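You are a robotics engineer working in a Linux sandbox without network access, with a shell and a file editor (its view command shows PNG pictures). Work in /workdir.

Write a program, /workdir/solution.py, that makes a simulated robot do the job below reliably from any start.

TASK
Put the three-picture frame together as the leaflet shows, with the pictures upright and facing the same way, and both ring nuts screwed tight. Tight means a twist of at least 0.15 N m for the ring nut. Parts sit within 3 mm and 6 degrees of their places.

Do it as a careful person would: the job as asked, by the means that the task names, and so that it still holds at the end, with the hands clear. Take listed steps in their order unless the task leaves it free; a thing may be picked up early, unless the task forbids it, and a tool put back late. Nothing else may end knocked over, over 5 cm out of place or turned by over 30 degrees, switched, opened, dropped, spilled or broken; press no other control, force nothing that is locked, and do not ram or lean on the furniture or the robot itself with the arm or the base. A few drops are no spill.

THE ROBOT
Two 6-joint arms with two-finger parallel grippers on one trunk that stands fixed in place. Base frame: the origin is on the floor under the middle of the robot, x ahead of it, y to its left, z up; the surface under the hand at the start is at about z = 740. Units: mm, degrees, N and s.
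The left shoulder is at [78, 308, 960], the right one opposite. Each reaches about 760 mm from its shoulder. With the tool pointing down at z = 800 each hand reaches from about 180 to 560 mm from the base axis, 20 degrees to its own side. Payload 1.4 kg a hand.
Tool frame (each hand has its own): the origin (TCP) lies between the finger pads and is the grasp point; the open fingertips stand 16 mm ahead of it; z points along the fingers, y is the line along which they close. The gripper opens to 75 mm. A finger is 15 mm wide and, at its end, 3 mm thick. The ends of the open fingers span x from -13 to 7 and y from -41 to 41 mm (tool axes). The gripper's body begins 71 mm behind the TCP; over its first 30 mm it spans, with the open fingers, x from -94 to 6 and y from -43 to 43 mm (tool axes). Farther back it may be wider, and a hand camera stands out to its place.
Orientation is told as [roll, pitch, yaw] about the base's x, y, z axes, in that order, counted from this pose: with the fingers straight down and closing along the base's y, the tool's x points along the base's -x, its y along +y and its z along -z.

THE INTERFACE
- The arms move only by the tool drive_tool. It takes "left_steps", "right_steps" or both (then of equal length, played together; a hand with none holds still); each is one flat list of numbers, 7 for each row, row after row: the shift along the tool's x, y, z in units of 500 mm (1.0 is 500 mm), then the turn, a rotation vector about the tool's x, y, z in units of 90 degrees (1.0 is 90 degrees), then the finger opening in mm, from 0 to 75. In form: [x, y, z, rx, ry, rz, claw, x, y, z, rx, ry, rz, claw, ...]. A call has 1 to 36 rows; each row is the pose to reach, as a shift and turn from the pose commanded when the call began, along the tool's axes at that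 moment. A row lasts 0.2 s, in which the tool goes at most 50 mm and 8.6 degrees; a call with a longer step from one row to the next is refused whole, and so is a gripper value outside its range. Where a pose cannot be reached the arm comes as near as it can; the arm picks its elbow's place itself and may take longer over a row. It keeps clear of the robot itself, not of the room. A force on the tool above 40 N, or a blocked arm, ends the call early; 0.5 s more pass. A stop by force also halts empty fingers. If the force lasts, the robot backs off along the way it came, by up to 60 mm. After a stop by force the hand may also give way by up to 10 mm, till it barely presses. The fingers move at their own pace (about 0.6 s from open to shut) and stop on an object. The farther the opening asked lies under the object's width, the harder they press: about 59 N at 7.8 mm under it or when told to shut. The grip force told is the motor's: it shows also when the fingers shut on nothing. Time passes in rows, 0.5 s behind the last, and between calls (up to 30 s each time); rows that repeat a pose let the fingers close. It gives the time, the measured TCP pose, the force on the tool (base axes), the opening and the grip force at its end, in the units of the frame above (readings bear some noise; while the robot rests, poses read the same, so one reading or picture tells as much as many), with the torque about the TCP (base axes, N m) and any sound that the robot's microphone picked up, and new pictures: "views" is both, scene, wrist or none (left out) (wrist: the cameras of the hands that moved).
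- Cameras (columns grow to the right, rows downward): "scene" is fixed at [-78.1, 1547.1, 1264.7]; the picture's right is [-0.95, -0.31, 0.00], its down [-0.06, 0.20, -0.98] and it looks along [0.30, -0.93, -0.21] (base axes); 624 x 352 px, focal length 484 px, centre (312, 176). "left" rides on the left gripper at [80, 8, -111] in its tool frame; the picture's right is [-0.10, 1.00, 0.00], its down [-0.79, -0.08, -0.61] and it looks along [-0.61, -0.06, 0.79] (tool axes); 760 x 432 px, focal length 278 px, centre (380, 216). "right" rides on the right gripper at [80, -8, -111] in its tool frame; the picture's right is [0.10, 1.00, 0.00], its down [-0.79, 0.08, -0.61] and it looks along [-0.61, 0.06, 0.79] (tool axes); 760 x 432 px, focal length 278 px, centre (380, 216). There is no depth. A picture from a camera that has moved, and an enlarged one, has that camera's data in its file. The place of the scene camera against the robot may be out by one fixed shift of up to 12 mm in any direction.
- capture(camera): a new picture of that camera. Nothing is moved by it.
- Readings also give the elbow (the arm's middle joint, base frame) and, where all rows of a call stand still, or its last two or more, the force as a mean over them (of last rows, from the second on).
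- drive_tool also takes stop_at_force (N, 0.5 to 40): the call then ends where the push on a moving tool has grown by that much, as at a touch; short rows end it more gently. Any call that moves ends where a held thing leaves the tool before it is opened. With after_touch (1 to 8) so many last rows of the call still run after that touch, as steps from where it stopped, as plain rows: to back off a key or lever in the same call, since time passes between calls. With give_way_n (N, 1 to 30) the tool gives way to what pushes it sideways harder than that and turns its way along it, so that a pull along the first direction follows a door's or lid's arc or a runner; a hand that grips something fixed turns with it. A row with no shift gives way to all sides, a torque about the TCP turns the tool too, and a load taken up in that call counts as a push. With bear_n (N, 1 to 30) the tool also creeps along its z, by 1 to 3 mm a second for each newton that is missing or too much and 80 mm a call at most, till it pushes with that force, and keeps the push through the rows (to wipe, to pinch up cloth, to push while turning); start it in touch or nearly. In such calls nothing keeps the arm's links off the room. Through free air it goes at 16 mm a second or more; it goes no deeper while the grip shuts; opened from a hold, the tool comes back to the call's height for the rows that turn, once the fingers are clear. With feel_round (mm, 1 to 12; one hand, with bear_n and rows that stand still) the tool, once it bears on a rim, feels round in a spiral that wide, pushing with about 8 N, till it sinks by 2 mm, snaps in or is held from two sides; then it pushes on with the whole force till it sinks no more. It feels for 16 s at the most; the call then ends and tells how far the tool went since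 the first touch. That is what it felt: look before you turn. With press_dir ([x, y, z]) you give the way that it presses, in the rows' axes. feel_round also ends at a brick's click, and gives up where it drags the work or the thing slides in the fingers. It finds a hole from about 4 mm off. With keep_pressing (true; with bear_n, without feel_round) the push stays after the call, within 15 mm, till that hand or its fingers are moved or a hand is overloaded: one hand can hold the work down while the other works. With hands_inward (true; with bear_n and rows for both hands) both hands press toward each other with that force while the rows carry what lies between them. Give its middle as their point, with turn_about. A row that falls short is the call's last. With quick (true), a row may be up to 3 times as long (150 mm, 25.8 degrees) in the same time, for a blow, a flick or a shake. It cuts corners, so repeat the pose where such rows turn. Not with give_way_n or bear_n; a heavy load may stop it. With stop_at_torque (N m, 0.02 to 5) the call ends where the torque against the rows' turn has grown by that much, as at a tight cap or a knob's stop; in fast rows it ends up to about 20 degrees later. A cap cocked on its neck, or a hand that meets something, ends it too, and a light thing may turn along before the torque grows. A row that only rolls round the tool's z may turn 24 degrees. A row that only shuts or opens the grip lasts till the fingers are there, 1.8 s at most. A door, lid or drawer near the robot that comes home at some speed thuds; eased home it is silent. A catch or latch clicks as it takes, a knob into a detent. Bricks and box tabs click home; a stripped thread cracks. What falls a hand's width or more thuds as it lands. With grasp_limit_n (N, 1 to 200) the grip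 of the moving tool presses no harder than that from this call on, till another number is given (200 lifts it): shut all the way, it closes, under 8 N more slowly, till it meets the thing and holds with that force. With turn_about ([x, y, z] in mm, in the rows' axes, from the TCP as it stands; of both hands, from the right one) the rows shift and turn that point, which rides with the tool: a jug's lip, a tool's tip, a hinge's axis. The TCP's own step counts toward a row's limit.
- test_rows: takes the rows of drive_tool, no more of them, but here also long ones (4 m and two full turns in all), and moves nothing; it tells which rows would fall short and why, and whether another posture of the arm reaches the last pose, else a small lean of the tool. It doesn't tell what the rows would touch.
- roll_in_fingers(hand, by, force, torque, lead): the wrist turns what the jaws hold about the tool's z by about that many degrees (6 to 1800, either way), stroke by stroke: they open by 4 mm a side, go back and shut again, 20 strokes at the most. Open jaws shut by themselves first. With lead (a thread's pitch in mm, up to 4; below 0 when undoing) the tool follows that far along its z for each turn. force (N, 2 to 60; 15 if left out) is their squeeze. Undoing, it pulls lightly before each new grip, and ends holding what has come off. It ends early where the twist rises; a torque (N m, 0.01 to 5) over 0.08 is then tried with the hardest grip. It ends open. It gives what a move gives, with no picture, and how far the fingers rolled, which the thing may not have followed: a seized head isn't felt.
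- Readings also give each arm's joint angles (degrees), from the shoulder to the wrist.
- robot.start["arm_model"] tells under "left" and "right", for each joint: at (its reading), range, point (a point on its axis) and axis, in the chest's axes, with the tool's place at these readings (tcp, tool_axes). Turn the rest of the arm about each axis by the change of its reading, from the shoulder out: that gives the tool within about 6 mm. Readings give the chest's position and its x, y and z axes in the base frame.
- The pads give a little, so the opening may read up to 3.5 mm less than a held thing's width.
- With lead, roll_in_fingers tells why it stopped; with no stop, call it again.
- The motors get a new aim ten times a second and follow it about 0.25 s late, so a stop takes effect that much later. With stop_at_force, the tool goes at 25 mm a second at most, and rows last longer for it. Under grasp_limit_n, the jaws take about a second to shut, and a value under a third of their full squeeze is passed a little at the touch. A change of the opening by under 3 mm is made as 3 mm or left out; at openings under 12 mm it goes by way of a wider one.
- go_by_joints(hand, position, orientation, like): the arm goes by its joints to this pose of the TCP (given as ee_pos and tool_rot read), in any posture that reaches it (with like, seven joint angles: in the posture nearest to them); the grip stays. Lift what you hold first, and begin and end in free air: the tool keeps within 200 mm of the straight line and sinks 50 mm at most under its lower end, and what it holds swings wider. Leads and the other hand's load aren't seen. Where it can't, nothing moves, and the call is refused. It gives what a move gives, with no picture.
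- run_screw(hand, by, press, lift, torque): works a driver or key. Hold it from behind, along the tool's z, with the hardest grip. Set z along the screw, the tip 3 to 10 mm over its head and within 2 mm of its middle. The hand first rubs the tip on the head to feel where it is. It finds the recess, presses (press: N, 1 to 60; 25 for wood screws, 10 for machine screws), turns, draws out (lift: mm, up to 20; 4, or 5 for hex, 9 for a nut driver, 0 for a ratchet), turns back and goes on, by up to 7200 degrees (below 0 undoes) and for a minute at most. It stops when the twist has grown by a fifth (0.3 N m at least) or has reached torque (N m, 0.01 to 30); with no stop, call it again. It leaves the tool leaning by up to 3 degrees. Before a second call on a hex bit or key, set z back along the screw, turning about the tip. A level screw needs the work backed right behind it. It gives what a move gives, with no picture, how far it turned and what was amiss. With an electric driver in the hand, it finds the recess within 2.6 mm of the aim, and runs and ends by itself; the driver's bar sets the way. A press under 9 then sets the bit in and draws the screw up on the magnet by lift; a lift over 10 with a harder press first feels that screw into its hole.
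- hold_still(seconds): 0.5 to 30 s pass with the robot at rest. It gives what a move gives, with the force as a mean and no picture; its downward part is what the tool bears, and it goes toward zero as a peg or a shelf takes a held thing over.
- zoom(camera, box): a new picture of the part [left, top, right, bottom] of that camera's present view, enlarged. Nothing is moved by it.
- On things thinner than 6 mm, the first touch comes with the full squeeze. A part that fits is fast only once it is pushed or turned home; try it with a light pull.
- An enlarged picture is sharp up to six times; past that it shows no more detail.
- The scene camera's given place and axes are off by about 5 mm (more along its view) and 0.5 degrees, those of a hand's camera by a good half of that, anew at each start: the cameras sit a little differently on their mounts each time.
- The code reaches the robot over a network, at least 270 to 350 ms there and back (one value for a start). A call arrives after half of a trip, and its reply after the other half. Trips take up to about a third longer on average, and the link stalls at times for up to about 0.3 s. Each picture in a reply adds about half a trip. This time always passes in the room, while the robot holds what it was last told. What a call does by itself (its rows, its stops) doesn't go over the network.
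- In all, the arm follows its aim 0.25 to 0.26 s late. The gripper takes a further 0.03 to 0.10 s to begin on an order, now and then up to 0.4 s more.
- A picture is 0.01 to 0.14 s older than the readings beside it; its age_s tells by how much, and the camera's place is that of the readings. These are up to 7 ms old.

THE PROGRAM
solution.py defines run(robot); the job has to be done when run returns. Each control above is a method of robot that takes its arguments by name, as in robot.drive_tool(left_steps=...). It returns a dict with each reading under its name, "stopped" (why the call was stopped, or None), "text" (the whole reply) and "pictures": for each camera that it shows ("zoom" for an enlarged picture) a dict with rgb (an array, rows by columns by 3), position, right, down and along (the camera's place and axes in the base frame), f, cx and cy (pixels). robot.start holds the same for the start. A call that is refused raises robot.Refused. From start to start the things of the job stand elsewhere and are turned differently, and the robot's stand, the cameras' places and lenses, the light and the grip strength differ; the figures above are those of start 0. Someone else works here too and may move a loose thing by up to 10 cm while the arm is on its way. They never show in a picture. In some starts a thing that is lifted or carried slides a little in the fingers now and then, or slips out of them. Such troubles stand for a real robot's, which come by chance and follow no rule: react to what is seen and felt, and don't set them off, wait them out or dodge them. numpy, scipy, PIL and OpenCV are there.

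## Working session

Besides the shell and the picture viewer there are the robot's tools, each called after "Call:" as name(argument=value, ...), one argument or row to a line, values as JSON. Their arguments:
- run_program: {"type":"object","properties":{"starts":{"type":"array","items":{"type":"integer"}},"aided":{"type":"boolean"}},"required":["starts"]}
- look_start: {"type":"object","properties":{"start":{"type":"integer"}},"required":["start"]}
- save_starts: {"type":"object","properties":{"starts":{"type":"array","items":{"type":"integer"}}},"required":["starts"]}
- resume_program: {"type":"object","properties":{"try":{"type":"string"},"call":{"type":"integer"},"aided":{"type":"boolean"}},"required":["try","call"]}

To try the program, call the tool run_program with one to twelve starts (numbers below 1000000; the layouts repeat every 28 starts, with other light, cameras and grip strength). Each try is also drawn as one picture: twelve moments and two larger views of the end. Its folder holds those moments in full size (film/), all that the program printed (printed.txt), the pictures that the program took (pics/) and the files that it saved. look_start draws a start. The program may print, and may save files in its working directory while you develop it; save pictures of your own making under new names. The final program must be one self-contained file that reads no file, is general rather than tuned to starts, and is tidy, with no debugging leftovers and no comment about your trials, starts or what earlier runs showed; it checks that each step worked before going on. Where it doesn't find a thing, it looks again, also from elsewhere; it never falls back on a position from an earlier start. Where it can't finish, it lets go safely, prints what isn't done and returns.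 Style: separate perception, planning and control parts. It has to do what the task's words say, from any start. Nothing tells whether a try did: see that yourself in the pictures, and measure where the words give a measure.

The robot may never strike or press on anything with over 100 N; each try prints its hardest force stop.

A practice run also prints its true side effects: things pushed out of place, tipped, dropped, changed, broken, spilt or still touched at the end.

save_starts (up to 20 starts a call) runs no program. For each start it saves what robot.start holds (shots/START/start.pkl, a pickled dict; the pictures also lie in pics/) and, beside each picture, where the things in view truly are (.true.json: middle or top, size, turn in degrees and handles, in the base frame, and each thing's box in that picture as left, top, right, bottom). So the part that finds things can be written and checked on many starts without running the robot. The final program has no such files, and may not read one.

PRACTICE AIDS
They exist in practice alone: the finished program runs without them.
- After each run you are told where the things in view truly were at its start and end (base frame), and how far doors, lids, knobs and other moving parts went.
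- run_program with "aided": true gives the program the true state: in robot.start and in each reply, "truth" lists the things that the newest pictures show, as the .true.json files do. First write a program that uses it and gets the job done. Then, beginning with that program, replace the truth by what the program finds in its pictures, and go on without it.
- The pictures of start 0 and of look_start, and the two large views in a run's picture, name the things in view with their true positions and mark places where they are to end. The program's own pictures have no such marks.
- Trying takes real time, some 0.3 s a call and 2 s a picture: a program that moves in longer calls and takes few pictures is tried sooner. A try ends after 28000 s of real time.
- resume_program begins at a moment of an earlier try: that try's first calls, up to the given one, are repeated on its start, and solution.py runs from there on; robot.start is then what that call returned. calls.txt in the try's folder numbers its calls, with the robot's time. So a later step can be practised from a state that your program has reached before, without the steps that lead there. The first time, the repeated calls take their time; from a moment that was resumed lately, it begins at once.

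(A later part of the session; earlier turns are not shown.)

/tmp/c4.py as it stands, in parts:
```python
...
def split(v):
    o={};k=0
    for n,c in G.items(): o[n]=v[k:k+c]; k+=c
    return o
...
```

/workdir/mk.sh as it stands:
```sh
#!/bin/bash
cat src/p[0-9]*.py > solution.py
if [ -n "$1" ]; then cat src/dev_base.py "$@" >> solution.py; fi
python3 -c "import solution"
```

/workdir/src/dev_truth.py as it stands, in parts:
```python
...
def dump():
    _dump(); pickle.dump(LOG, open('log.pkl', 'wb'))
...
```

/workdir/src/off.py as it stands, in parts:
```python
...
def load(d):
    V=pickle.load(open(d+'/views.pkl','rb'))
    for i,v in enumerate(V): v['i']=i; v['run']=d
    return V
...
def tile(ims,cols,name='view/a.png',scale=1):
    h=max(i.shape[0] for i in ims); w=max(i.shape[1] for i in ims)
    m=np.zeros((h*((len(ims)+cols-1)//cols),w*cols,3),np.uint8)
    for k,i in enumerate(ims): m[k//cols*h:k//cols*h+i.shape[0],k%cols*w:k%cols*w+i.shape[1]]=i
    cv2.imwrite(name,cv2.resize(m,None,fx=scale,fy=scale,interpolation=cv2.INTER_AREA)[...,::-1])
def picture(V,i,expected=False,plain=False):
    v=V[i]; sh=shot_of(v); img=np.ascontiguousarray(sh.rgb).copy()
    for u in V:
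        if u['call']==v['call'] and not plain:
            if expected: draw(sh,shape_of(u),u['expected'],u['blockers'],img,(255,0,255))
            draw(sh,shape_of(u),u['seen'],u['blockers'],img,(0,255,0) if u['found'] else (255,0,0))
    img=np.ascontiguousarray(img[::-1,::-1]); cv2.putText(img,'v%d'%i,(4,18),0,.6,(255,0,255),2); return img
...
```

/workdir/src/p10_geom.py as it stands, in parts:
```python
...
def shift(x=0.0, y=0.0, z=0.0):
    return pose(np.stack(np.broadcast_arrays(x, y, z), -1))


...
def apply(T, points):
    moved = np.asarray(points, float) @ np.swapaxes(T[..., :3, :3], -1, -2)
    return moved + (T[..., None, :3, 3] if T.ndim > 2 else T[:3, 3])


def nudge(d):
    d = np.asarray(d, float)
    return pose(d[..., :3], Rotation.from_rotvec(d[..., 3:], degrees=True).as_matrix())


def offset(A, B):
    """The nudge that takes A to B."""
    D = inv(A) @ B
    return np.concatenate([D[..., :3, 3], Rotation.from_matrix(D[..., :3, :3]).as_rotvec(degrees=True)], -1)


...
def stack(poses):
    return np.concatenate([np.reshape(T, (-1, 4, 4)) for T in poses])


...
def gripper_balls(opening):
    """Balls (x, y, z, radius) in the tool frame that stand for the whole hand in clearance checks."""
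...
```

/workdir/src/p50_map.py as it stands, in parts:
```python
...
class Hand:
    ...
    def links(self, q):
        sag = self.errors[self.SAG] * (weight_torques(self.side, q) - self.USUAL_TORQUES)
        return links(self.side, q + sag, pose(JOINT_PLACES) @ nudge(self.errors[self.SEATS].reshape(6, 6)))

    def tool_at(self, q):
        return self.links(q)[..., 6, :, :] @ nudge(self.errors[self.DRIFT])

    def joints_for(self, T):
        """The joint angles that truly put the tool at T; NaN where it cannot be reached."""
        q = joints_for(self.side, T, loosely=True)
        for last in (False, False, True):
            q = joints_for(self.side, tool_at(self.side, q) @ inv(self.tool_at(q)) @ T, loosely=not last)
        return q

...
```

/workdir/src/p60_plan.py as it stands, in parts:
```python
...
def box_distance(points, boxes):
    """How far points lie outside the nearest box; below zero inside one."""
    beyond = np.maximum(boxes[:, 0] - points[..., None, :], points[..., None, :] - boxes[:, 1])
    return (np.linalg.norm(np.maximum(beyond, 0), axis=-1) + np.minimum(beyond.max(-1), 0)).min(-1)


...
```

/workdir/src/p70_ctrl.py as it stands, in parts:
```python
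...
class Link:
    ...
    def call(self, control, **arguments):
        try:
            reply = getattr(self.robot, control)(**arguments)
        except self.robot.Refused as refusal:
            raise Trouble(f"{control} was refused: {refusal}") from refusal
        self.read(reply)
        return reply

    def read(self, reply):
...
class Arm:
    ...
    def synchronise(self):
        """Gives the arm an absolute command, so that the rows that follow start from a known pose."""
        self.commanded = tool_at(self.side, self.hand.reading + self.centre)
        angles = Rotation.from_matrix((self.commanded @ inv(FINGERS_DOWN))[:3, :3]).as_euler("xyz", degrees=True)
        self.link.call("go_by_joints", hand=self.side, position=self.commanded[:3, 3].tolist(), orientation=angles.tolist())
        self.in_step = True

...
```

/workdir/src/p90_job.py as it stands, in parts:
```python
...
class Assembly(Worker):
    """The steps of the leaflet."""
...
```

```bash
cd /workdir; W=175 ./nt 021_start11 021_start17 | grep -v 'trim\|   aim' | sed 's/(\[5[0-9.]*, -30.0, 815.0\], -90.0, 0)//; s/(\[4[0-9.]*, -30.0, 815.0\], -90.0, 0)//'
```

```text
== 021_start11
[1.17 0.00 -141.10 1.46 0.00 141.10 0.94 1.00 -141.10 0.31 1.00 141.10]
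move ring nut 0.31 left lean 20 24.00 [514.70 111.09 879.99] True
  near [-0.74 -2.16 -0.83 0.15 -0.21 0.10]
take ring nut left miss [-1.44 0.08 -0.64 0.00 -0.10 -0.28] width 23.10
swing left 141.10 230.00 85.00
views [0.66 0.20 -0.72] [0.02 0.99 -0.16] 285.92 q [25.16 40.76 60.74 59.40 104.00 43.89]
  aim 0 seen [-1.20 -0.80] h 6.2 [0.03 -0.43 -0.15]
  aim 1      [0.32 1.80] h 5.3 [0.07 -0.41 0.14]
  aim 2      [0.49 -0.51] h 6.3 [0.29 -0.29 -0.07]
  aim 2 seen [0.07 -0.45] h 4.6 [0.10 -0.48 -0.08]
  nut peck (np.True_, np.True_) [0.33 -0.54 -1.77] tilt [1.28 -0.11] yaw -160 ([516.0, 110.0, 891.0], -70.0, 1) 
  nut dip (np.True_, np.True_) [0.63 -0.75 -2.74] tilt [1.35 -0.13] yaw -160 ([516.0, 110.0, 890.0], -70.0, 1) 
  nut dip (np.True_, np.True_) [0.19 -0.18 -3.88] tilt [1.43 -0.21] yaw -160 ([516.0, 110.0, 889.0], -70.0, 1) 
VARIANT 1
turn c63 F [-8.80 1.90 -1.80] M [0.01 -0.06 0.07] w 22.90 
  nut turned (np.True_, np.True_) [0.42 -0.31 -6.01] tilt [0.69 0.58] yaw 85 ([516.0, 111.0, 887.0], 175.0, 0) 
  nut open (np.True_, np.True_) [0.16 -0.42 -5.87] tilt [0.32 0.27] yaw 86 ([515.0, 111.0, 887.0], 175.0, 0) 
  nut left (np.True_, np.True_) [0.19 -0.34 -5.81] tilt [0.19 0.13] yaw 85 ([515.0, 111.0, 887.0], 175.0, 0) 
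swing left 15 55.00 -100.00
  nut over (np.True_,) [0.26 -0.13 -5.56] tilt [0.53 0.13] yaw 85 ([515.0, 111.0, 887.0], 175.0, 0) 
  nut at (np.True_,) [0.07 0.10 -5.32] tilt [0.02 0.19] yaw 85 ([515.0, 111.0, 887.0], 175.0, 0) 
grip c79 F [0.00 0.60 0.30] M [0.01 -0.06 0.04] w 15.10 
  nut gripped (np.True_,) [-0.70 0.65 -4.92] tilt [-1.34 -0.78] yaw 111 ([514.0, 111.0, 887.0], -159.0, 0) 
turn c81 F [-2.10 0.50 0.60] M [0.07 0.01 0.07] w 15.10 
turn c82 F [-10.70 4.20 -0.80] M [0.01 -0.09 0.09] w 15.10 
  nut turned (np.True_,) [0.23 0.41 -5.80] tilt [0.71 1.19] yaw -43 ([515.0, 111.0, 887.0], 46.0, 0) 
  nut open (np.True_,) [-0.20 -0.04 -5.79] tilt [-0.08 0.14] yaw -43 ([515.0, 111.0, 887.0], 47.0, 0) 
back c86 F [-5.60 3.30 -0.80] M [-0.05 -0.02 -0.06] w 44.10 
  nut back (np.True_,) [-0.26 -0.28 -6.51] tilt [-0.12 -0.05] yaw -44 ([515.0, 111.0, 887.0], 47.0, 0) 
grip c88 F [2.50 0.30 1.30] M [0.01 0.07 -0.05] w 15.10 
  nut gripped (np.True_,) [-0.12 -0.30 -6.30] tilt [1.31 1.77] yaw -44 ([514.0, 111.0, 887.0], 47.0, 0) 
turn c90 F [0.90 -0.50 -0.30] M [0.04 -0.02 0.09] w 15.10 
turn c91 F [-10.50 2.70 0.40] M [0.09 -0.04 0.12] w 15.10 
  nut turned (np.True_,) [0.03 -0.14 -6.54] tilt [-0.35 -1.53] yaw 161 ([515.0, 111.0, 886.0], -108.0, 0) 
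  nut open (np.True_,) [0.02 -0.44 -6.35] tilt [-0.07 -2.16] yaw 162 ([515.0, 111.0, 886.0], -108.0, 0) 
back c95 F [-6.80 4.00 -1.90] M [-0.05 -0.03 -0.03] w 44.10 
  nut back (np.True_,) [-0.14 -0.33 -6.60] tilt [0.38 0.16] yaw 162 ([515.0, 111.0, 886.0], -108.0, 0) 
grip c97 F [-2.90 1.60 0.30] M [-0.07 0.01 0.02] w 14.70 
  nut gripped (np.True_,) [-1.24 -0.73 -5.99] tilt [-0.45 0.43] yaw 162 ([513.0, 111.0, 886.0], -108.0, 1) ([514.0, -30.0, 815.0], -90.0, 1)
turn c99 F [1.90 -1.30 -0.10] M [0.21 0.01 0.07] w 14.70 
turn c100 F [-11.50 4.00 0.00] M [0.04 -0.09 0.11] w 14.70 
  nut turned (np.True_,) [0.13 0.37 -6.42] tilt [0.29 0.03] yaw 8 ([515.0, 111.0, 886.0], 98.0, 0) 
  nut open (np.True_,) [-0.03 -0.05 -6.42] tilt [0.19 -0.86] yaw 8 ([515.0, 111.0, 886.0], 98.0, 0) 
back c104 F [-9.80 4.80 -2.30] M [-0.04 -0.04 -0.03] w 43.90 
  nut back (np.True_,) [-0.07 -0.14 -7.00] tilt [0.08 -0.21] yaw 8 ([515.0, 111.0, 886.0], 98.0, 0) 
grip c106 F [-6.50 3.40 -0.20] M [-0.14 -0.06 0.00] w 15.30 
  nut gripped (np.True_,) [0.02 -0.05 -6.52] tilt [0.49 0.02] yaw 2 ([515.0, 111.0, 886.0], 92.0, 0) 
turn c108 F [-5.20 1.90 -0.70] M [-0.05 -0.03 0.07] w 15.30 
turn c109 F [-9.80 3.70 -0.40] M [-0.02 -0.04 0.09] w 15.30 
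  nut turned (np.True_,) [-0.11 -0.30 -6.87] tilt [-0.09 -0.06] yaw -153 ([515.0, 111.0, 886.0], -63.0, 0) 
  nut open (np.True_,) [0.27 -0.28 -6.57] tilt [0.27 -0.31] yaw -153 ([515.0, 111.0, 885.0], -63.0, 0) 
back c113 F [-7.20 3.40 -2.10] M [-0.04 -0.03 -0.06] w 44.30 
  nut back (np.True_,) [-0.02 -0.23 -7.23] tilt [0.02 -0.21] yaw -153 ([515.0, 111.0, 885.0], -63.0, 0) 
grip c115 F [-4.80 2.90 0.00] M [-0.07 0.00 -0.02] w 15.10 
  nut gripped (np.True_,) [0.18 0.12 -6.53] tilt [0.04 0.01] yaw -180 ([515.0, 111.0, 885.0], -90.0, 0) 
turn c117 F [2.00 -0.80 2.10] M [0.15 0.13 0.12] w 15.10 
turn c118 F [-8.90 2.30 -0.70] M [0.01 -0.08 0.03] w 15.10 
  nut turned (np.True_,) [0.03 -0.02 -7.23] tilt [0.07 0.13] yaw 25 ([515.0, 111.0, 885.0], 115.0, 0) 
  nut open (np.True_,) [-0.03 -0.20 -6.73] tilt [0.08 -0.55] yaw 25 ([515.0, 111.0, 885.0], 115.0, 0) 
back c122 F [-7.20 4.00 -2.90] M [-0.02 -0.05 -0.06] w 44.10 
  nut back (np.True_,) [-0.17 -0.32 -7.14] tilt [0.06 -0.05] yaw 25 ([515.0, 111.0, 885.0], 115.0, 0) 
grip c124 F [-6.10 3.20 0.70] M [-0.08 -0.05 -0.03] w 15.10 
  nut gripped (np.True_,) [-0.13 -0.07 -7.09] tilt [0.29 0.06] yaw -1 ([515.0, 111.0, 885.0], 89.0, 0) 
turn c126 F [5.40 -3.30 -0.20] M [0.05 0.08 0.11] w 15.10 
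turn c127 F [-9.80 4.20 -0.10] M [-0.04 0.05 0.06] w 15.10 
  nut turned (np.True_,) [-0.03 -0.04 -7.29] tilt [-0.11 0.73] yaw -156 ([514.0, 111.0, 885.0], -66.0, 0) 
  nut open (np.True_,) [0.22 0.16 -6.65] tilt [0.04 -0.08] yaw -156 ([515.0, 111.0, 885.0], -66.0, 0) 
back c131 F [-10.20 5.00 -2.30] M [-0.06 -0.02 -0.08] w 44.10 
  nut back (np.True_,) [-0.04 -0.12 -7.26] tilt [-0.07 -0.13] yaw -156 ([515.0, 111.0, 885.0], -66.0, 0) 
grip c133 F [-7.20 3.90 0.30] M [-0.08 -0.02 -0.02] w 15.10 
  nut gripped (np.True_,) [0.51 0.43 -7.28] tilt [0.27 0.05] yaw -179 ([515.0, 111.0, 885.0], -89.0, 0) 
turn c135 F [2.30 -1.20 -0.30] M [-0.03 0.01 0.09] w 15.10 
turn c136 F [-9.30 3.00 -0.10] M [0.06 -0.03 0.08] w 15.10 
  nut turned (np.True_,) [0.07 0.24 -7.51] tilt [-0.11 0.29] yaw 26 ([515.0, 111.0, 884.0], 116.0, 0) 
  nut open (np.True_,) [0.19 0.17 -7.33] tilt [0.16 -0.17] yaw 26 ([515.0, 111.0, 884.0], 116.0, 0) 
back c140 F [-0.90 1.60 0.30] M [-0.04 -0.01 -0.07] w 44.10 
  nut back (np.True_,) [0.22 0.16 -7.45] tilt [-0.02 -0.14] yaw 26 ([515.0, 111.0, 884.0], 116.0, 0) 
grip c142 F [-4.30 2.10 -0.90] M [0.10 -0.04 -0.03] w 15.30 
  nut gripped (np.True_,) [0.43 1.04 -7.40] tilt [0.11 0.27] yaw 3 ([515.0, 112.0, 884.0], 93.0, 0) ([515.0, -29.0, 816.0], -90.0, 0)
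turn c144 F [3.20 -1.00 0.30] M [0.02 0.06 0.09] w 15.30 
turn c145 F [1.20 0.00 -0.10] M [-0.08 -0.01 0.06] w 15.30 
  nut turned (np.True_,) [-0.03 -0.77 -8.60] tilt [0.05 -0.36] yaw -151 ([516.0, 111.0, 884.0], -61.0, 0) 
  nut open (np.True_,) [-0.18 0.61 -7.78] tilt [0.07 -0.21] yaw -151 ([515.0, 111.0, 884.0], -61.0, 0) 
back c149 F [-8.50 4.20 -0.90] M [-0.03 0.06 -0.10] w 44.30 
  nut back (np.True_,) [0.04 0.10 -8.20] tilt [0.10 -0.14] yaw -152 ([515.0, 111.0, 884.0], -61.0, 0) 

== 021_start17
[1.05 0.00 -141.10 1.06 0.00 141.10 inf 1.00 -141.10 inf 1.00 141.10]
move ring nut 1.05 left lean 104 16.00 [359.77 39.32 751.16] False
  near [-1.82 -0.55 -1.10 -0.26 0.46 -0.62]
take ring nut left miss [-2.78 -0.49 -0.89 0.26 0.11 -0.34] width 14.30
put down 5 [1.60 -1.75 -0.42]
move ring nut 0.22 left lean 73 24.00 [466.08 -171.12 880.01] True
  near [0.47 0.82 0.95 -0.33 0.24 0.09]
take ring nut left miss [-1.51 0.53 -0.30 -0.20 0.04 0.11] width 22.90
swing left -141.10 10.00 -110.00
views [0.93 -0.36 -0.06] [0.52 0.82 -0.22] 287.66 q [60.61 41.87 85.73 -15.97 132.65 17.85]
  aim 0 seen [0.90 -0.36] h 5.6 [0.82 0.05 -0.23]
  aim 1      [0.83 1.97] h 2.5 [0.99 0.34 -0.03]
  aim 2      [0.16 -0.20] h 9.3 [0.43 -0.11 -0.27]
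  aim 2 seen [0.65 0.10] h 8.8 [0.49 -0.22 -0.18]
  nut peck (np.True_, np.True_) [0.99 -0.20 -4.16] tilt [-0.21 -1.17] yaw -15 ([466.0, -172.0, 887.0], 75.0, 0) ([465.0, -31.0, 816.0], -90.0, 0)
  nut dip (np.True_, np.True_) [0.57 -0.18 -4.81] tilt [-0.39 -0.47] yaw -15 ([465.0, -172.0, 887.0], 75.0, 0) ([465.0, -31.0, 815.0], -90.0, 0)
  nut dip (np.True_, np.True_) [0.56 -0.19 -4.84] tilt [-0.81 -0.07] yaw -15 ([466.0, -172.0, 887.0], 75.0, 0) ([465.0, -31.0, 815.0], -90.0, 0)
VARIANT 0
  nut open (np.True_, np.True_) [1.14 -0.45 -4.65] tilt [-4.65 1.53] yaw -12 ([465.0, -171.0, 887.0], 75.0, 0) 
  nut left (np.True_, np.True_) [0.26 -0.05 -4.74] tilt [-0.41 0.17] yaw -15 ([465.0, -171.0, 887.0], 75.0, 0) 
swing right 5 105.00 -75.00
  v29 r foot rail z4.5 sup 0.89 65 LOST [0.29 
```

```bash
cd /workdir; W=175 ./nt 021_start2 021_start9 021_start15 021_start18; grep -h '^  v' runs/021_start15/notes.txt runs/021_start18/notes.txt | grep nut | cut -c1-150
```

```text
== 021_start2
[1.07 0.00 -141.10 1.28 0.00 141.10 1.12 1.00 -141.10 1.85 1.00 141.10]
move ring nut 1.07 left lean 90 16.00 [310.04 -60.09 751.15] False
  near [0.55 0.97 1.30 -0.14 -0.08 0.00]
take ring nut left miss [1.34 1.57 -0.44 -0.07 -0.09 -0.08] width 14.40
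put down 5 [-3.66 3.34 34.21]
move ring nut 0.21 left lean 75 24.00 [415.08 -271.16 880.02] True
ROUTE short 68.51
  v12 l ring nut z4.4 sup 0.09 70 LOST [3.35 0
== 021_start9
[1.03 0.00 -141.10 1.02 0.00 141.10 1.22 1.00 -141.10 1.19 1.00 141.10]
move ring nut 1.02 left lean 104 16.00 [310.31 -29.93 751.16] False
  near [0.19 -0.31 -0.04 0.21 0.03 0.50]
take ring nut left miss [2.30 2.60 -0.34 -0.53 0.19 0.06] width 14.90
put down 5 [1.02 -1.58 1.55]
move ring nut 0.20 right lean 73 24.00 [415.60 110.93 880.04] True
ROUTE short 18.90

== 021_start15
[0.58 0.00 -141.10 0.98 0.00 141.10 inf 1.00 -141.10 inf 1.00 141.10]
move ring nut 0.58 left lean 75 24.00 [414.74 -120.32 880.01] True
  near [-0.20 2.54 3.06 -1.59 0.32 -0.04]
take ring nut left miss [-1.77 -5.31 -10.26 0.54 -0.12 -1.04] width 0.00

== 021_start18
[1.21 0.00 -141.10 1.15 0.00 141.10 1.12 1.00 -141.10 1.52 1.00 141.10]
move ring nut 1.12 left lean 145 24.00 [360.50 -9.97 751.19] False
  near [-3.27 2.62 -0.68 -0.66 -0.58 0.28]
take ring nut left miss [1.51 1.08 0.46 0.20 -0.27 -0.14] width 3.40

  v8 l ring nut z4.0 sup 0.92 60  [2.19 4.43 5.06 4.01 -2.17 -19.81] sd [5.00 4.70 4.30 4.00 4.00 4.10] 0.5s
  v9 l ring nut z4.1 sup 0.91 72  [0.17 -0.15 1.03 -0.69 -0.61 -1.55] sd [1.60 2.10 1.60 0.50 0.70 1.40] 0.4s
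  v8 l ring nut z5.0 sup 0.77 40  [1.81 2.13 1.93 -0.08 0.27 0.97] sd [4.30 4.40 4.80 4.00 4.00 4.10] 0.5s
  v9 l ring nut z5.6 sup 0.77 39  [-0.25 0.38 -0.53 0.10 0.04 -0.31] sd [0.60 0.80 1.20 0.80 0.40 1.10] 0.3s
```

```bash
cd /workdir; python3 - <<'E'
exec(open('src/off.py').read().split("if __name__")[0])
A=load('runs/021_start15'); B=load('runs/021_start18'); C=load('runs/021_start2')
def film(p):
    im=cv2.imread(sorted(glob.glob(p+'/film/*.png'))[-1])[...,::-1]; return cv2.resize(im,(760,432))
tile([picture(A,9),picture(B,9),picture(C,11),film('runs/021_start15'),film('runs/021_start18'),film('runs/021_start2')],3,scale=0.66)
E
tail -12 runs/021_start2/calls.txt | cut -c1-150
```

```text
37 86.3 s zoom
38 88.7 s drive_tool
39 90.1 s drive_tool
40 92.0 s drive_tool
41 92.3 s zoom
42 98.6 s drive_tool
43 98.9 s zoom
44 101.3 s drive_tool
45 103.0 s drive_tool
46 105.0 s drive_tool
47 105.3 s zoom
48 107.3 s drive_tool
```

View /workdir/view/a.png

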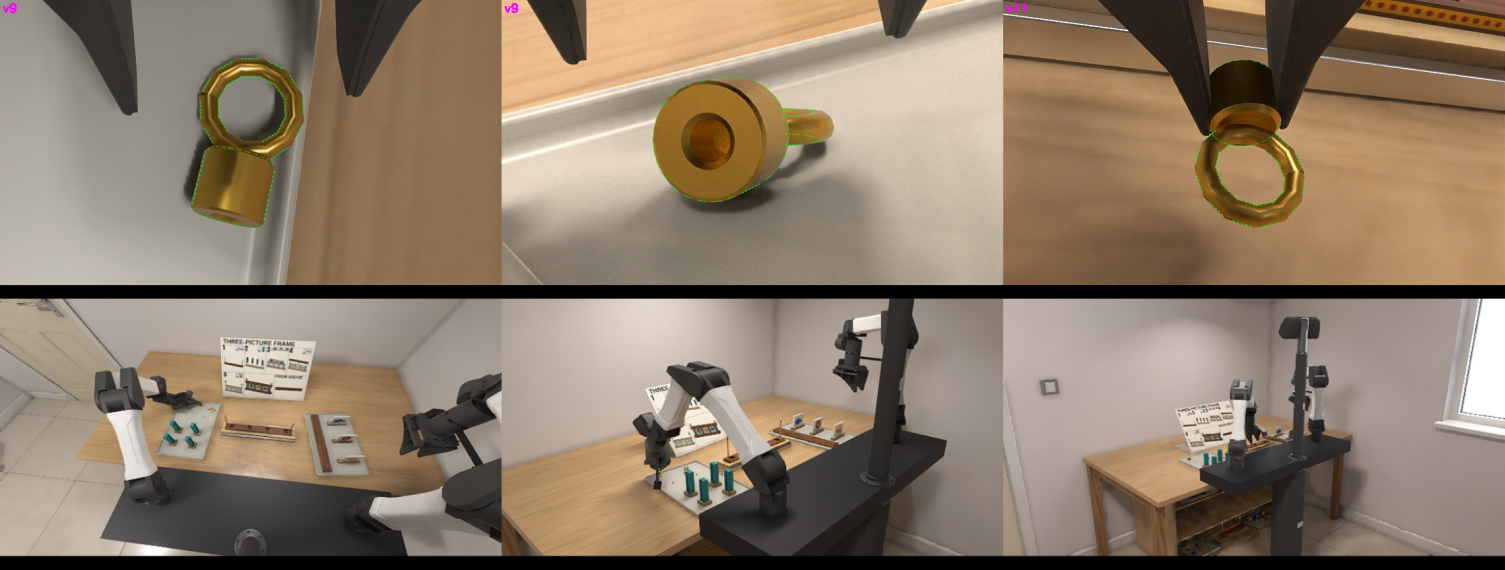

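```bash
cd /workdir; python3 - <<'E'
exec(open('src/off.py').read().split("if __name__")[0])
import json
L=pickle.load(open('runs/021_start2/log.pkl','rb'))
for l in L[-8:]:
    T=tool_at(l['side'],l['q']); print(l['call'],l['side'],T[:3,3],offset(T,l['cmd']),l['q'],l['F'],l['w'])
d=json.load(open('shots/0/pics/000_scene.true.json'))
for t in d['things']:
    if 'tray' in t['name'] or 'holder' in t['name'] or 'leaflet' in t['name']: print(t)
ims=[cv2.imread(f)[...,::-1] for f in sorted(glob.glob('runs/021_start2/film/*.png'))[-3:-1]]
print([i.shape for i in ims], sorted(glob.glob('runs/021_start2/film/*.png'))[-3:])
tile([cv2.resize(i[40:300,150:450],None,fx=2.4,fy=2.4,interpolation=cv2.INTER_CUBIC) for i in ims],2)
E
```

```text
38 left [498.21 144.8  764.8 ] [-2.49 -0.65  5.84  0.04 -0.28  0.13] [ 19.07  48.66  85.    34.08  76.41 -56.29] [-0.3, 1.4, 1.7] 29.6
39 left [498.5 143.8 764.9] [-1.47 -0.72  5.61  0.13 -0.24  0.02] [ 19.19  48.67  84.96  33.98  76.45 -56.27] [-2.4, 2.2, 1.0] 14.4
40 left [499.3 146.1 788.1] [-6.23  3.52 -8.54 -0.81 -0.7   0.46] [ 18.88  46.26  83.5   37.99  76.4  -56.39] [2.0, -2.0, -1.9] 14.4
42 left [295.31 -67.2  801.2 ] [10.63 10.12 21.15 -0.61  0.12 -0.2 ] [ 54.83  29.39 114.75   6.53  94.91  49.61] [-0.4, 0.3, 2.0] 14.4
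44 left [296.3 -64.1 797.3] [18.05 19.48 42.45 -0.2   0.1  -0.2 ] [ 54.46  29.72 115.25   5.94  94.82  49.53] [0.4, -1.6, 1.4] 14.4
45 left [296.31 -64.   797.21] [17.99 19.33 42.42 -0.18  0.07 -0.2 ] [ 54.44  29.74 115.23   5.98  94.81  49.53] [-0.9, -0.5, 1.9] 29.6
46 left [279.5  -47.71 871.2 ] [15.52 11.42 34.62  0.71 -0.28  0.15] [ 55.04  17.06 113.4   21.7   94.81  49.46] [1.0, -2.0, -1.5] 29.6
48 left [279.4 -47.9 871.2] [15.43 11.62 34.58  0.7  -0.28  0.14] [ 55.06  17.08 113.39  21.69  94.82  49.47] [1.0, -0.3, -1.2] 41.4
{'name': 'frame holder', 'centre': [465.0, -130.0, 753.0], 'size': [333.0, 80.0, 27.0], 'yaw': -90.0, 'tilt': 0, 'foot_top_z': [740.0, 767.0], 'box': [290, 199, 335, 229]}
{'name': 'small picture tray', 'centre': [440.0, -443.0, 749.0], 'size': [210.0, 330.0, 19.0], 'yaw': -92.0, 'tilt': 0, 'foot_top_z': [740.0, 759.0], 'box': [297, 188, 382, 206]}
{'name': 'frame post tray', 'centre': [452.0, 179.0, 748.0], 'size': [210.0, 330.0, 17.0], 'yaw': -96.0, 'tilt': 0, 'foot_top_z': [740.0, 757.0], 'box': [226, 225, 345, 261]}
[(400, 640, 3), (400, 640, 3)] ['runs/021_start2/film/09_92s.png', 'runs/021_start2/film/10_105s.png', 'runs/021_start2/film/11_107s.png']
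```

View /workdir/view/a.png

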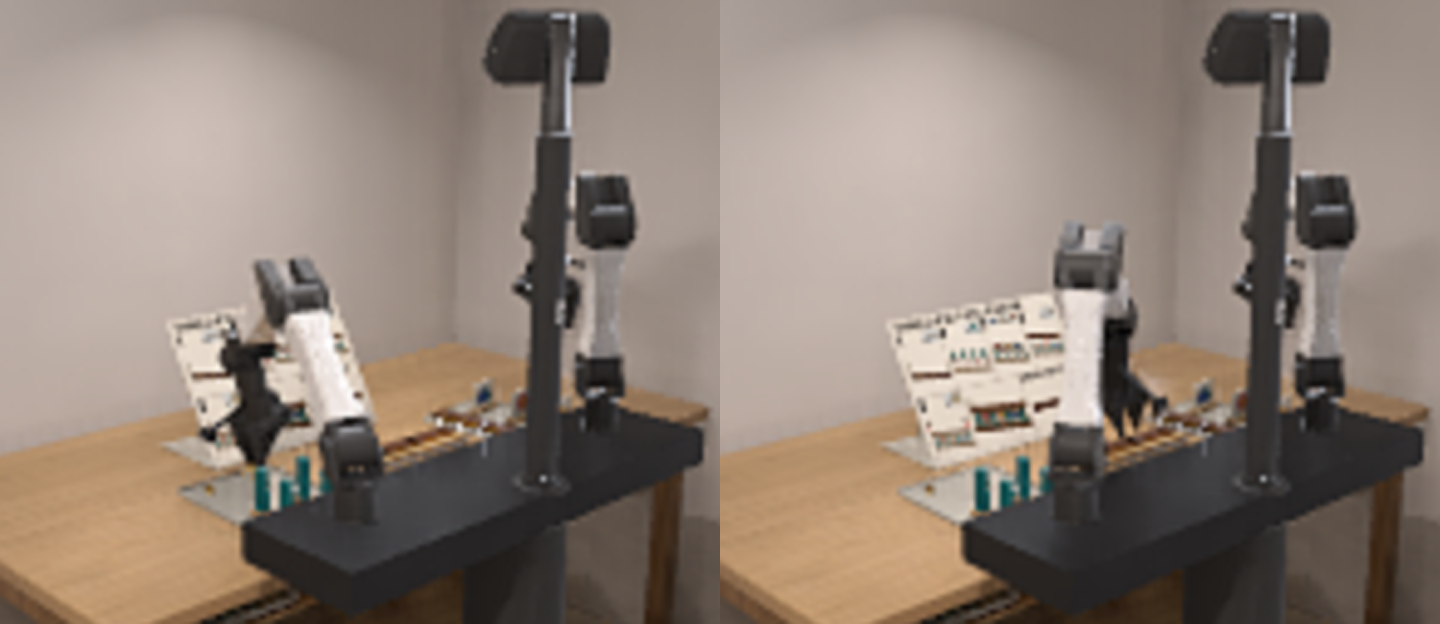

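```bash
cd /workdir; cat > src/dev_probe.py <<'E'
def run(robot):
    w = Assembly(robot); h = w.left; arm = w.arms[h]; arm.synchronise()
    def test(T):
        rows = np.c_[offset(arm.commanded, stack([T])) / (500, 500, 500, 90, 90, 90), 40]
        return robot.test_rows(left_steps=rows.ravel().tolist())
    q = np.array([54.46, 29.72, 115.25, 5.94, 94.82, 49.53]); T = tool_at('left', q) @ nudge([18.05, 19.48, 42.45, 0, 0, 0])
    r = test(T); print(T[:3, 3], joints_for('left', T)); print(r.keys(), r['text'])
    r = test(shift(60) @ T); print(r['text'])
    rng = np.random.default_rng(0); out = []
    while len(out) < 500:
        q = rng.uniform((-30, -20, 40, -80, 20, -110), (90, 90, 165, 80, 160, 110)); T = tool_at('left', q); p = T[:3, 3]
        if not (150 < p[0] < 480 and -300 < p[1] < 450 and 745 < p[2] < 950 and T[2, 2] < 0.2): continue
        try: out.append((q, test(T)['text']))
        except robot.Refused as e: out.append((q, 'REFUSED ' + str(e)))
    pickle.dump(out, open('probe.pkl', 'wb'))
    r = w.link.call('drive_tool', left_steps=[0, 0, 0.01, 0, 0, 0, 40]); print(r.keys(), r['text'])
E
./mk.sh src/dev_probe.py
```

```text
(no output)
```

Call:
run_program(
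  starts=[2],
  aided=true,
)

```text
start 2: the program ran to its end; ended at 163 s after 504 calls; force stops 0; side effects: none; picture: runs/022_start2/film.png
truly, at the start (base frame, mm): grooved post middle [302.0, 237.0, 788.0], turned -92.0 degrees; grooved post middle [298.0, 147.0, 788.0], turned -92.0 degrees; grooved post middle [372.0, 234.0, 788.0], turned -92.0 degrees; grooved post middle [368.0, 144.0, 788.0], turned -92.0 degrees; small flower picture middle [405.0, -495.0, 780.0], turned -84.0 degrees; small elephant picture middle [306.0, -505.0, 780.0], turned -84.0 degrees; small fish picture middle [505.0, -485.0, 780.0], turned -84.0 degrees; head rail middle [396.0, -397.0, 753.0], turned 6.0 degrees; ring nut middle [493.0, 162.0, 751.0], turned -165.0 degrees; ring nut middle [527.0, 235.0, 751.0], turned 62.0 degrees; foot rail middle [415.0, -130.0, 815.0], turned -90.0 degrees; frame holder middle [415.0, -130.0, 753.0], turned -90.0 degrees; frame post tray middle [400.0, 183.0, 748.0], turned -92.0 degrees; small picture tray middle [402.0, -459.0, 749.0], turned -84.0 degrees; picture frame leaflet middle [712.0, -57.0, 873.0], turned -91.0 degrees
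truly, at the end (base frame, mm): grooved post middle [302.0, 237.0, 788.0], turned -92.0 degrees; grooved post middle [298.0, 147.0, 788.0], turned -92.0 degrees; grooved post middle [372.0, 234.0, 788.0], turned -92.0 degrees; grooved post middle [368.0, 144.0, 788.0], turned -92.0 degrees; small flower picture middle [405.0, -495.0, 780.0], turned -84.0 degrees; small elephant picture middle [306.0, -505.0, 780.0], turned -84.0 degrees; small fish picture middle [505.0, -485.0, 780.0], turned -84.0 degrees; head rail middle [396.0, -397.0, 753.0], turned 6.0 degrees; ring nut middle [493.0, 162.0, 751.0], turned -165.0 degrees; ring nut middle [527.0, 235.0, 751.0], turned 62.0 degrees; foot rail middle [415.0, -130.0, 815.0], turned -90.0 degrees; frame holder middle [415.0, -130.0, 753.0], turned -90.0 degrees; frame post tray middle [400.0, 183.0, 748.0], turned -92.0 degrees; small picture tray middle [402.0, -459.0, 749.0], turned -84.0 degrees; picture frame leaflet middle [712.0, -57.0, 873.0], turned -91.0 degrees
[296.79 -60.55 747.33] [ 54.08  37.35 117.66  -4.13  94.64  49.2 ]
dict_keys(['stopped', 'text', 'left hand would fall short', 'truth', 'pictures']) left hand would fall short: row 1 (row 1: the arm would meet the robot's body; short by 81.0 mm and 5.0 degrees; no clear posture reaches the last pose from here; it does with the tool turned by [-14.0, 0.0, -6.0] degrees about the base axes)
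every row is in reach
dict_keys(['stopped', 'text', 'time', 'left_ee_pos', 'left_tool_rot', 'left_force', 'left_moment', 'left_grip_width', 'left_gripper_force', 'left_joint angles', 'left_elbow', 'right_ee_pos', 'right_tool_rot', 'right_force', 'right_moment', 'right_grip_width', 'right_gripper_force', 'right_joint angles', 'right_elbow', "left joints allow a turn about the tool's z of", 'chest position', 'chest axes', 'truth', 'pictures']) time: 162.6
left_ee_pos: [288.5, 420.2, 975.4]
left_tool_rot: [0.7, 0.4, 0.1]
left_force: [1.4, 0.6, 1.3]
left_moment: [-0.01, 0.0, 0.01]
left_grip_width: 39.9
left_gripper_force: 0.1
left_joint angles: [-23.4, 5.6, 0.0, 99.8, 74.6, 90.8, -23.3]
left_elbow: [101.9, 318.1, 1223.1]
right_ee_pos: [334.5, -208.3, 978.8]
right_tool_rot: [0.5, 0.0, 0.1]
right_force: [-0.2, 0.0, 0.0]
right_moment: [0.02, 0.02, 0.0]
right_grip_width: 74.9
right_gripper_force: 0.2
right_joint angles: [15.9, 12.8, 0.0, 90.6, 76.5, 89.5, 15.8]
right_elbow: [136.0, -278.2, 1216.9]
left joints allow a turn about the tool's z of: [90.0, -150.0]
chest position: [0.0, -0.0, 959.9]
chest axes: [[1.0, 0.0, 0.0], [0.0, 1.0, 0.0], [0.0, 0.0, 1.0]]
```

```bash
cd /workdir; python3 - <<'E'
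exec(open('src/off.py').read().split("if __name__")[0])
import re,collections
P=pickle.load(open('runs/022_start2/probe.pkl','rb'))
print(collections.Counter(re.sub(r'-?[\d.]+','#',t)[:190] for q,t in P).most_common(12))
Q=np.array([q for q,t in P]); ok=np.array(['every row' in t for q,t in P]); bad=np.array(['no clear posture' in t and 'body' in t for q,t in P])
print(ok.sum(),bad.sum())
T=tool_at('left',Q); B=gripper_balls(75); pts=apply(T,B[:,:3])
minx=(pts[...,0]-B[:,3]).min(1)
for lo in range(0,400,25):
    k=(minx>=lo)&(minx<lo+25); print(lo,(ok&k).sum(),(bad&k).sum(),k.sum())
for i in np.flatnonzero(bad&(minx>130)):
    j=(pts[i,:,0]-B[:,3]).argmin(); print(T[i,:3,3],Q[i],pts[i,j],B[j])
E
```

```text
[('every row is in reach', 339), ("left hand would fall short: row # (row #: the arm would meet the robot's body; short by # mm and # degrees; no clear posture reaches the last pose from here)", 79), ("left hand would fall short: row # (row #: the arm would meet the robot's body; short by # mm and # degrees; no clear posture reaches the last pose from here; it does with the tool turned by ", 49), ('left hand would fall short: row # (row #: the arm would meet the other arm; short by # mm and # degrees; no clear posture reaches the last pose from here; it does with the tool turned by [#,', 13), ('left hand would fall short: row # (row #: joint # at its end (# is at the shoulder); short by # mm and # degrees; another posture of the arm reaches the last pose)', 6), ("left hand would fall short: row # (row #: the arm would meet the robot's body; short by # mm and # degrees; another posture of the arm reaches the last pose)", 5), ('left hand would fall short: row # (row #: joint # at its end (# is at the shoulder); short by # mm and # degrees; no clear posture reaches the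 last pose from here)', 5), ('left hand would fall short: row # (row #: joint # at its end (# is at the shoulder); short by # mm and # degrees; no clear posture reaches the last pose from here; it does with the tool turn', 2), ('left hand would fall short: row # (row #: the arm would meet the other arm; short by # mm and # degrees; another posture of the arm reaches the last pose)', 2)]
339 128
0 2 18 24
25 3 14 17
50 3 16 20
75 11 30 44
100 27 21 51
125 26 15 43
150 45 3 51
175 42 0 43
200 44 0 46
225 38 0 40
250 19 0 24
275 21 0 22
300 17 0 20
325 23 0 25
350 11 0 11
375 4 0 4
[198.22 196.66 819.53] [ 26.38  15.85 131.79  55.22  65.14 -75.94] [154.88 193.8  827.19] [ -7.  -40.5  16.    0. ]
[ 254.23 -236.51  817.96] [ 66.09  55.98 114.99 -77.53  79.16  11.48] [215.35 -27.81 873.59] [ -44.    0. -215.   48.]
[238.57 211.77 846.58] [-27.81  34.96 147.77  39.51  32.24  61.77] [145.59 277.62 802.35] [-94.  60. -50.   0.]
[183.29 295.64 793.52] [-21.23  23.06 139.8   45.98  84.49  48.38] [139.42 300.09 794.59] [ 7.  40.5 16.   0. ]
[238.03  57.15 777.05] [ 61.85  52.59  86.49  72.95  90.   -74.55] [143.44   8.01 836.82] [-94. -60. -50.   0.]
[241.89 400.38 777.36] [ 17.88  33.71 156.49   5.67 136.86 -93.6 ] [143.37 329.13 765.04] [-94. -60. -50.   0.]
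[169.88 -74.58 775.86] [ 55.86  66.49  67.51  67.33  39.63 -18.23] [134.05 -84.93 799.41] [  7.  -40.5  16.    0. ]
[175.7  120.3  778.83] [ 28.79  19.82 145.93  14.39  45.96 -25.97] [137.76 101.1  790.57] [  7.  -40.5  16.    0. ]
[270.34 -87.66 784.12] [ 61.23  37.96 143.18 -60.23  75.17 -71.8 ] [196.34  77.56 908.17] [ -44.    0. -215.   48.]
[205.56 -65.35 826.12] [ 51.    32.77 150.34 -71.26  38.51 -29.03] [137.91 -16.69 915.52] [-94. -60. -50.   0.]
[182.26 373.33 824.8 ] [ 30.63  54.61 135.16  55.65 137.3   -6.11] [131.06 314.52 833.03] [  7. -60. -50.   0.]
[218.44 185.69 828.94] [ 41.29  -9.13 148.65  32.63  83.33 -60.34] [138.67 116.25 890.19] [-94. -60. -50.   0.]
[193.7   -5.44 748.86] [  41.78   44.29  122.76   21.99   21.86 -107.33] [151.66  50.63 844.61] [-94.  -57.5 -44.    0. ]
[213.38 436.04 863.81] [  6.8   39.76 134.21  65.62 139.75 -67.81] [145.44 339.55 851.48] [-94.  -57.5 -44.    0. ]
```

```bash
cd /workdir; cat > dev/body.py <<'E'
exec(open('/workdir/src/off.py').read().split("if __name__")[0])
P=pickle.load(open('/workdir/runs/022_start2/probe.pkl','rb'))
Q=np.array([q for q,t in P]); ok=np.array(['every row' in t for q,t in P]); bad=np.array(['no clear posture' in t and 'body' in t for q,t in P])
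Q=np.r_[Q,[[54.08,37.35,117.66,-4.13,94.64,49.2],[54.46,29.72,115.25,5.94,94.82,49.53]]]; ok=np.r_[ok,False,True]; bad=np.r_[bad,True,False]
L=links('left',Q); print(L[-2,:,:3,3]); print(L[-1,:,:3,3])
def balls(L):
    B=gripper_balls(40); B=B[B[:,0]<50]
    fore=apply(L[:,2],np.array([(x,0,55) for x in (60,130,190,245)],float))
    return np.concatenate([apply(L[:,6],B[:,:3]),fore,L[:,4,None,:3,3]],1),np.r_[B[:,3],[40]*5]
pts,r=balls(L); k=ok|bad
best=[]
for X in range(100,200,10):
  for Z in range(860,1000,20):
    for Z0 in (0,780,820):
      for Y in (380,420,460):
        d=(box_distance(pts,np.array([((-300,-Y,Z0),(X,Y,Z))],float))-r).min(1)
        best.append((min(((d<m)!=bad)[k].sum() for m in (0,10,20,30)),X,Z,Z0,Y))
best.sort(); print(best[:8])
_,X,Z,Z0,Y=best[0]; D_=(box_distance(pts,np.array([((-300,-Y,Z0),(X,Y,Z))],float))-r); d=D_.min(1)
print('ok',np.sort(d[ok])[:25].round(0)); print('bad',np.sort(d[bad])[-25:].round(0))
for i in np.flatnonzero(bad&(d>25)): print(d[i].round(0),pts[i,D_[i].argmin()],r[D_[i].argmin()],Q[i])
E
python3 dev/body.py
```

```text
[[  60.    300.    960.  ]
 [  71.73  283.8   960.  ]
 [ 165.69  154.1  1169.87]
 [ 258.32   26.23  973.15]
 [ 279.44   -2.93  908.5 ]
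 [ 279.44   -2.93  908.5 ]
 [ 296.81  -60.56  747.35]]
[[  60.    300.    960.  ]
 [  71.63  283.73  960.  ]
 [ 147.7   177.23 1189.27]
 [ 258.01   22.81 1023.09]
 [ 278.92   -6.46  958.43]
 [ 278.92   -6.46  958.43]
 [ 296.27  -64.09  797.28]]
[(np.int64(22), 140, 860, 780, 380), (np.int64(22), 140, 860, 780, 420), (np.int64(22), 140, 860, 780, 460), (np.int64(23), 140, 860, 0, 380), (np.int64(23), 140, 860, 0, 420), (np.int64(23), 140, 860, 0, 460), (np.int64(23), 140, 860, 820, 380), (np.int64(23), 140, 860, 820, 420)]
ok [-21.  -8.   1.   1.   6.  10.  10.  12.  13.  14.  22.  23.  24.  26.  27.  31.  31.  31.  32.  32.  33.  34.  34.  34.  34.]
bad [14. 15. 15. 16. 16. 17. 18. 18. 18. 21. 22. 23. 25. 27. 28. 29. 30. 30. 33. 33. 44. 45. 60. 60. 66.]
30.0 [169.98 190.62 818.95] 0.0 [ 26.38  15.85 131.79  55.22  65.14 -75.94]
45.0 [190.33 344.93 876.02] 8.0 [-26.42   9.3  147.84  32.99  57.28  11.02]
44.0 [200.18 131.85 797.82] 16.0 [ 34.01  50.15 140.43 -41.98  28.26  35.97]
28.0 [168.11 284.06 881.94] 8.0 [ 36.19  26.09 141.67  74.71 135.67  14.18]
60.0 [186.62 124.87 898.2 ] 0.0 [  8.38  -9.19 147.54  40.35  21.51 -21.87]
60.0 [179.79 395.83 901.47] 0.0 [ 21.9   -9.99 149.1   60.39 148.78  63.11]
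27.0 [162.65 378.09 874.47] 0.0 [  3.12 -11.08 159.16  27.77 126.8  -49.57]
33.0 [105.61 228.54 908.88] 16.0 [ 54.22 -13.33 156.29  58.97 147.5   83.16]
29.0 [174.49  -5.52 874.7 ] 8.0 [ 51.    32.77 150.34 -71.26  38.51 -29.03]
25.0 [165.36 175.7  826.42] 0.0 [ 16.87  -4.25 148.32  36.35  65.5   38.78]
30.0 [163.3  122.44 878.53] 0.0 [ 41.29  -9.13 148.65  32.63  83.33 -60.34]
33.0 [149.47 256.61 899.51] 8.0 [ 72.45 -11.54 159.37  55.7  151.5   18.53]
66.0 [221.61 -18.58 840.58] 16.0 [ 54.08  37.35 117.66  -4.13  94.64  49.2 ]
```

```bash
cd /workdir; cat >> dev/body.py <<'E'
print('-----')
B=gripper_balls(40); fore=apply(L[:,2],np.array([(x,0,55) for x in (60,130,190,245)],float))
pts=np.concatenate([apply(L[:,6],B[:,:3]),fore,L[:,4,None,:3,3]],1); r=np.r_[B[:,3],[40]*5]
best=[]
for X in range(100,200,10):
  for Z in range(840,940,20):
    for Z0 in (0,740,780,820):
      for Y in (380,420):
       for S in (40,60,80):
        boxes=np.array([((-300,-Y,Z0),(X,Y,Z)),((60-S,300-S,880),(60+S,300+S,1000))],float)
        d=(box_distance(pts,boxes)-r).min(1)
        best.append((*min((((d<m)!=bad)[k].sum(),m) for m in (0,10,20,30)),X,Z,Z0,Y,S))
best.sort(); print(np.array(best[:8]))
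_,m,X,Z,Z0,Y,S=best[0]; D_=(box_distance(pts,np.array([((-300,-Y,Z0),(X,Y,Z)),((60-S,300-S,880),(60+S,300+S,1000))],float))-r); d=D_.min(1)
print('ok',np.sort(d[ok])[:25].round(0)); print('bad',np.sort(d[bad])[-25:].round(0), d[-2:])
for i in np.flatnonzero(bad&(d>m)): print(d[i].round(0),pts[i,D_[i].argmin()],r[D_[i].argmin()],Q[i])
E
python3 dev/body.py | sed -n '/-----/,$p'
```

```text
-----
[[ 18  20 140 840   0 420  40]
 [ 18  20 140 840 740 420  40]
 [ 18  20 140 840 780 420  40]
 [ 19   0 160 840   0 420  40]
 [ 19   0 160 840   0 420  60]
 [ 19   0 160 840 740 420  40]
 [ 19   0 160 840 740 420  60]
 [ 19   0 160 840 780 420  40]]
ok [-10.  10.  14.  15.  15.  17.  17.  18.  21.  22.  22.  22.  22.  22.  22.  26.  26.  27.  28.  29.  29.  29.  30.  30.  30.]
bad [ 8.  8.  8. 10. 12. 13. 14. 14. 15. 17. 18. 18. 18. 19. 20. 24. 24. 24. 25. 26. 30. 31. 34. 38. 41.] [10.4  22.34]
30.0 [169.98 190.62 818.95] 0.0 [ 26.38  15.85 131.79  55.22  65.14 -75.94]
24.0 [194.39  -3.13 874.38] 40.0 [ 66.09  55.98 114.99 -77.53  79.16  11.48]
31.0 [168.77 304.3  852.68] 0.0 [ 34.25   4.43 140.61  62.11 101.93 -71.32]
38.0 [173.65 400.1  857.04] 0.0 [  3.12 -11.08 159.16  27.77 126.8  -49.57]
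34.0 [181.87  -0.56 846.75] 8.0 [ 51.    32.77 150.34 -71.26  38.51 -29.03]
26.0 [149.48 -21.19 863.9 ] 0.0 [ 73.88   8.55 117.59  40.27 104.83  91.55]
25.0 [165.36 175.7  826.42] 0.0 [ 16.87  -4.25 148.32  36.35  65.5   38.78]
24.0 [ 112.2  -232.73  885.9 ] 22.0 [ 71.53  48.15 100.48 -25.75 102.32  93.43]
41.0 [174.17 147.36 863.15] 0.0 [ 41.29  -9.13 148.65  32.63  83.33 -60.34]
24.0 [163.24  37.68 846.77] 0.0 [  41.78   44.29  122.76   21.99   21.86 -107.33]
```

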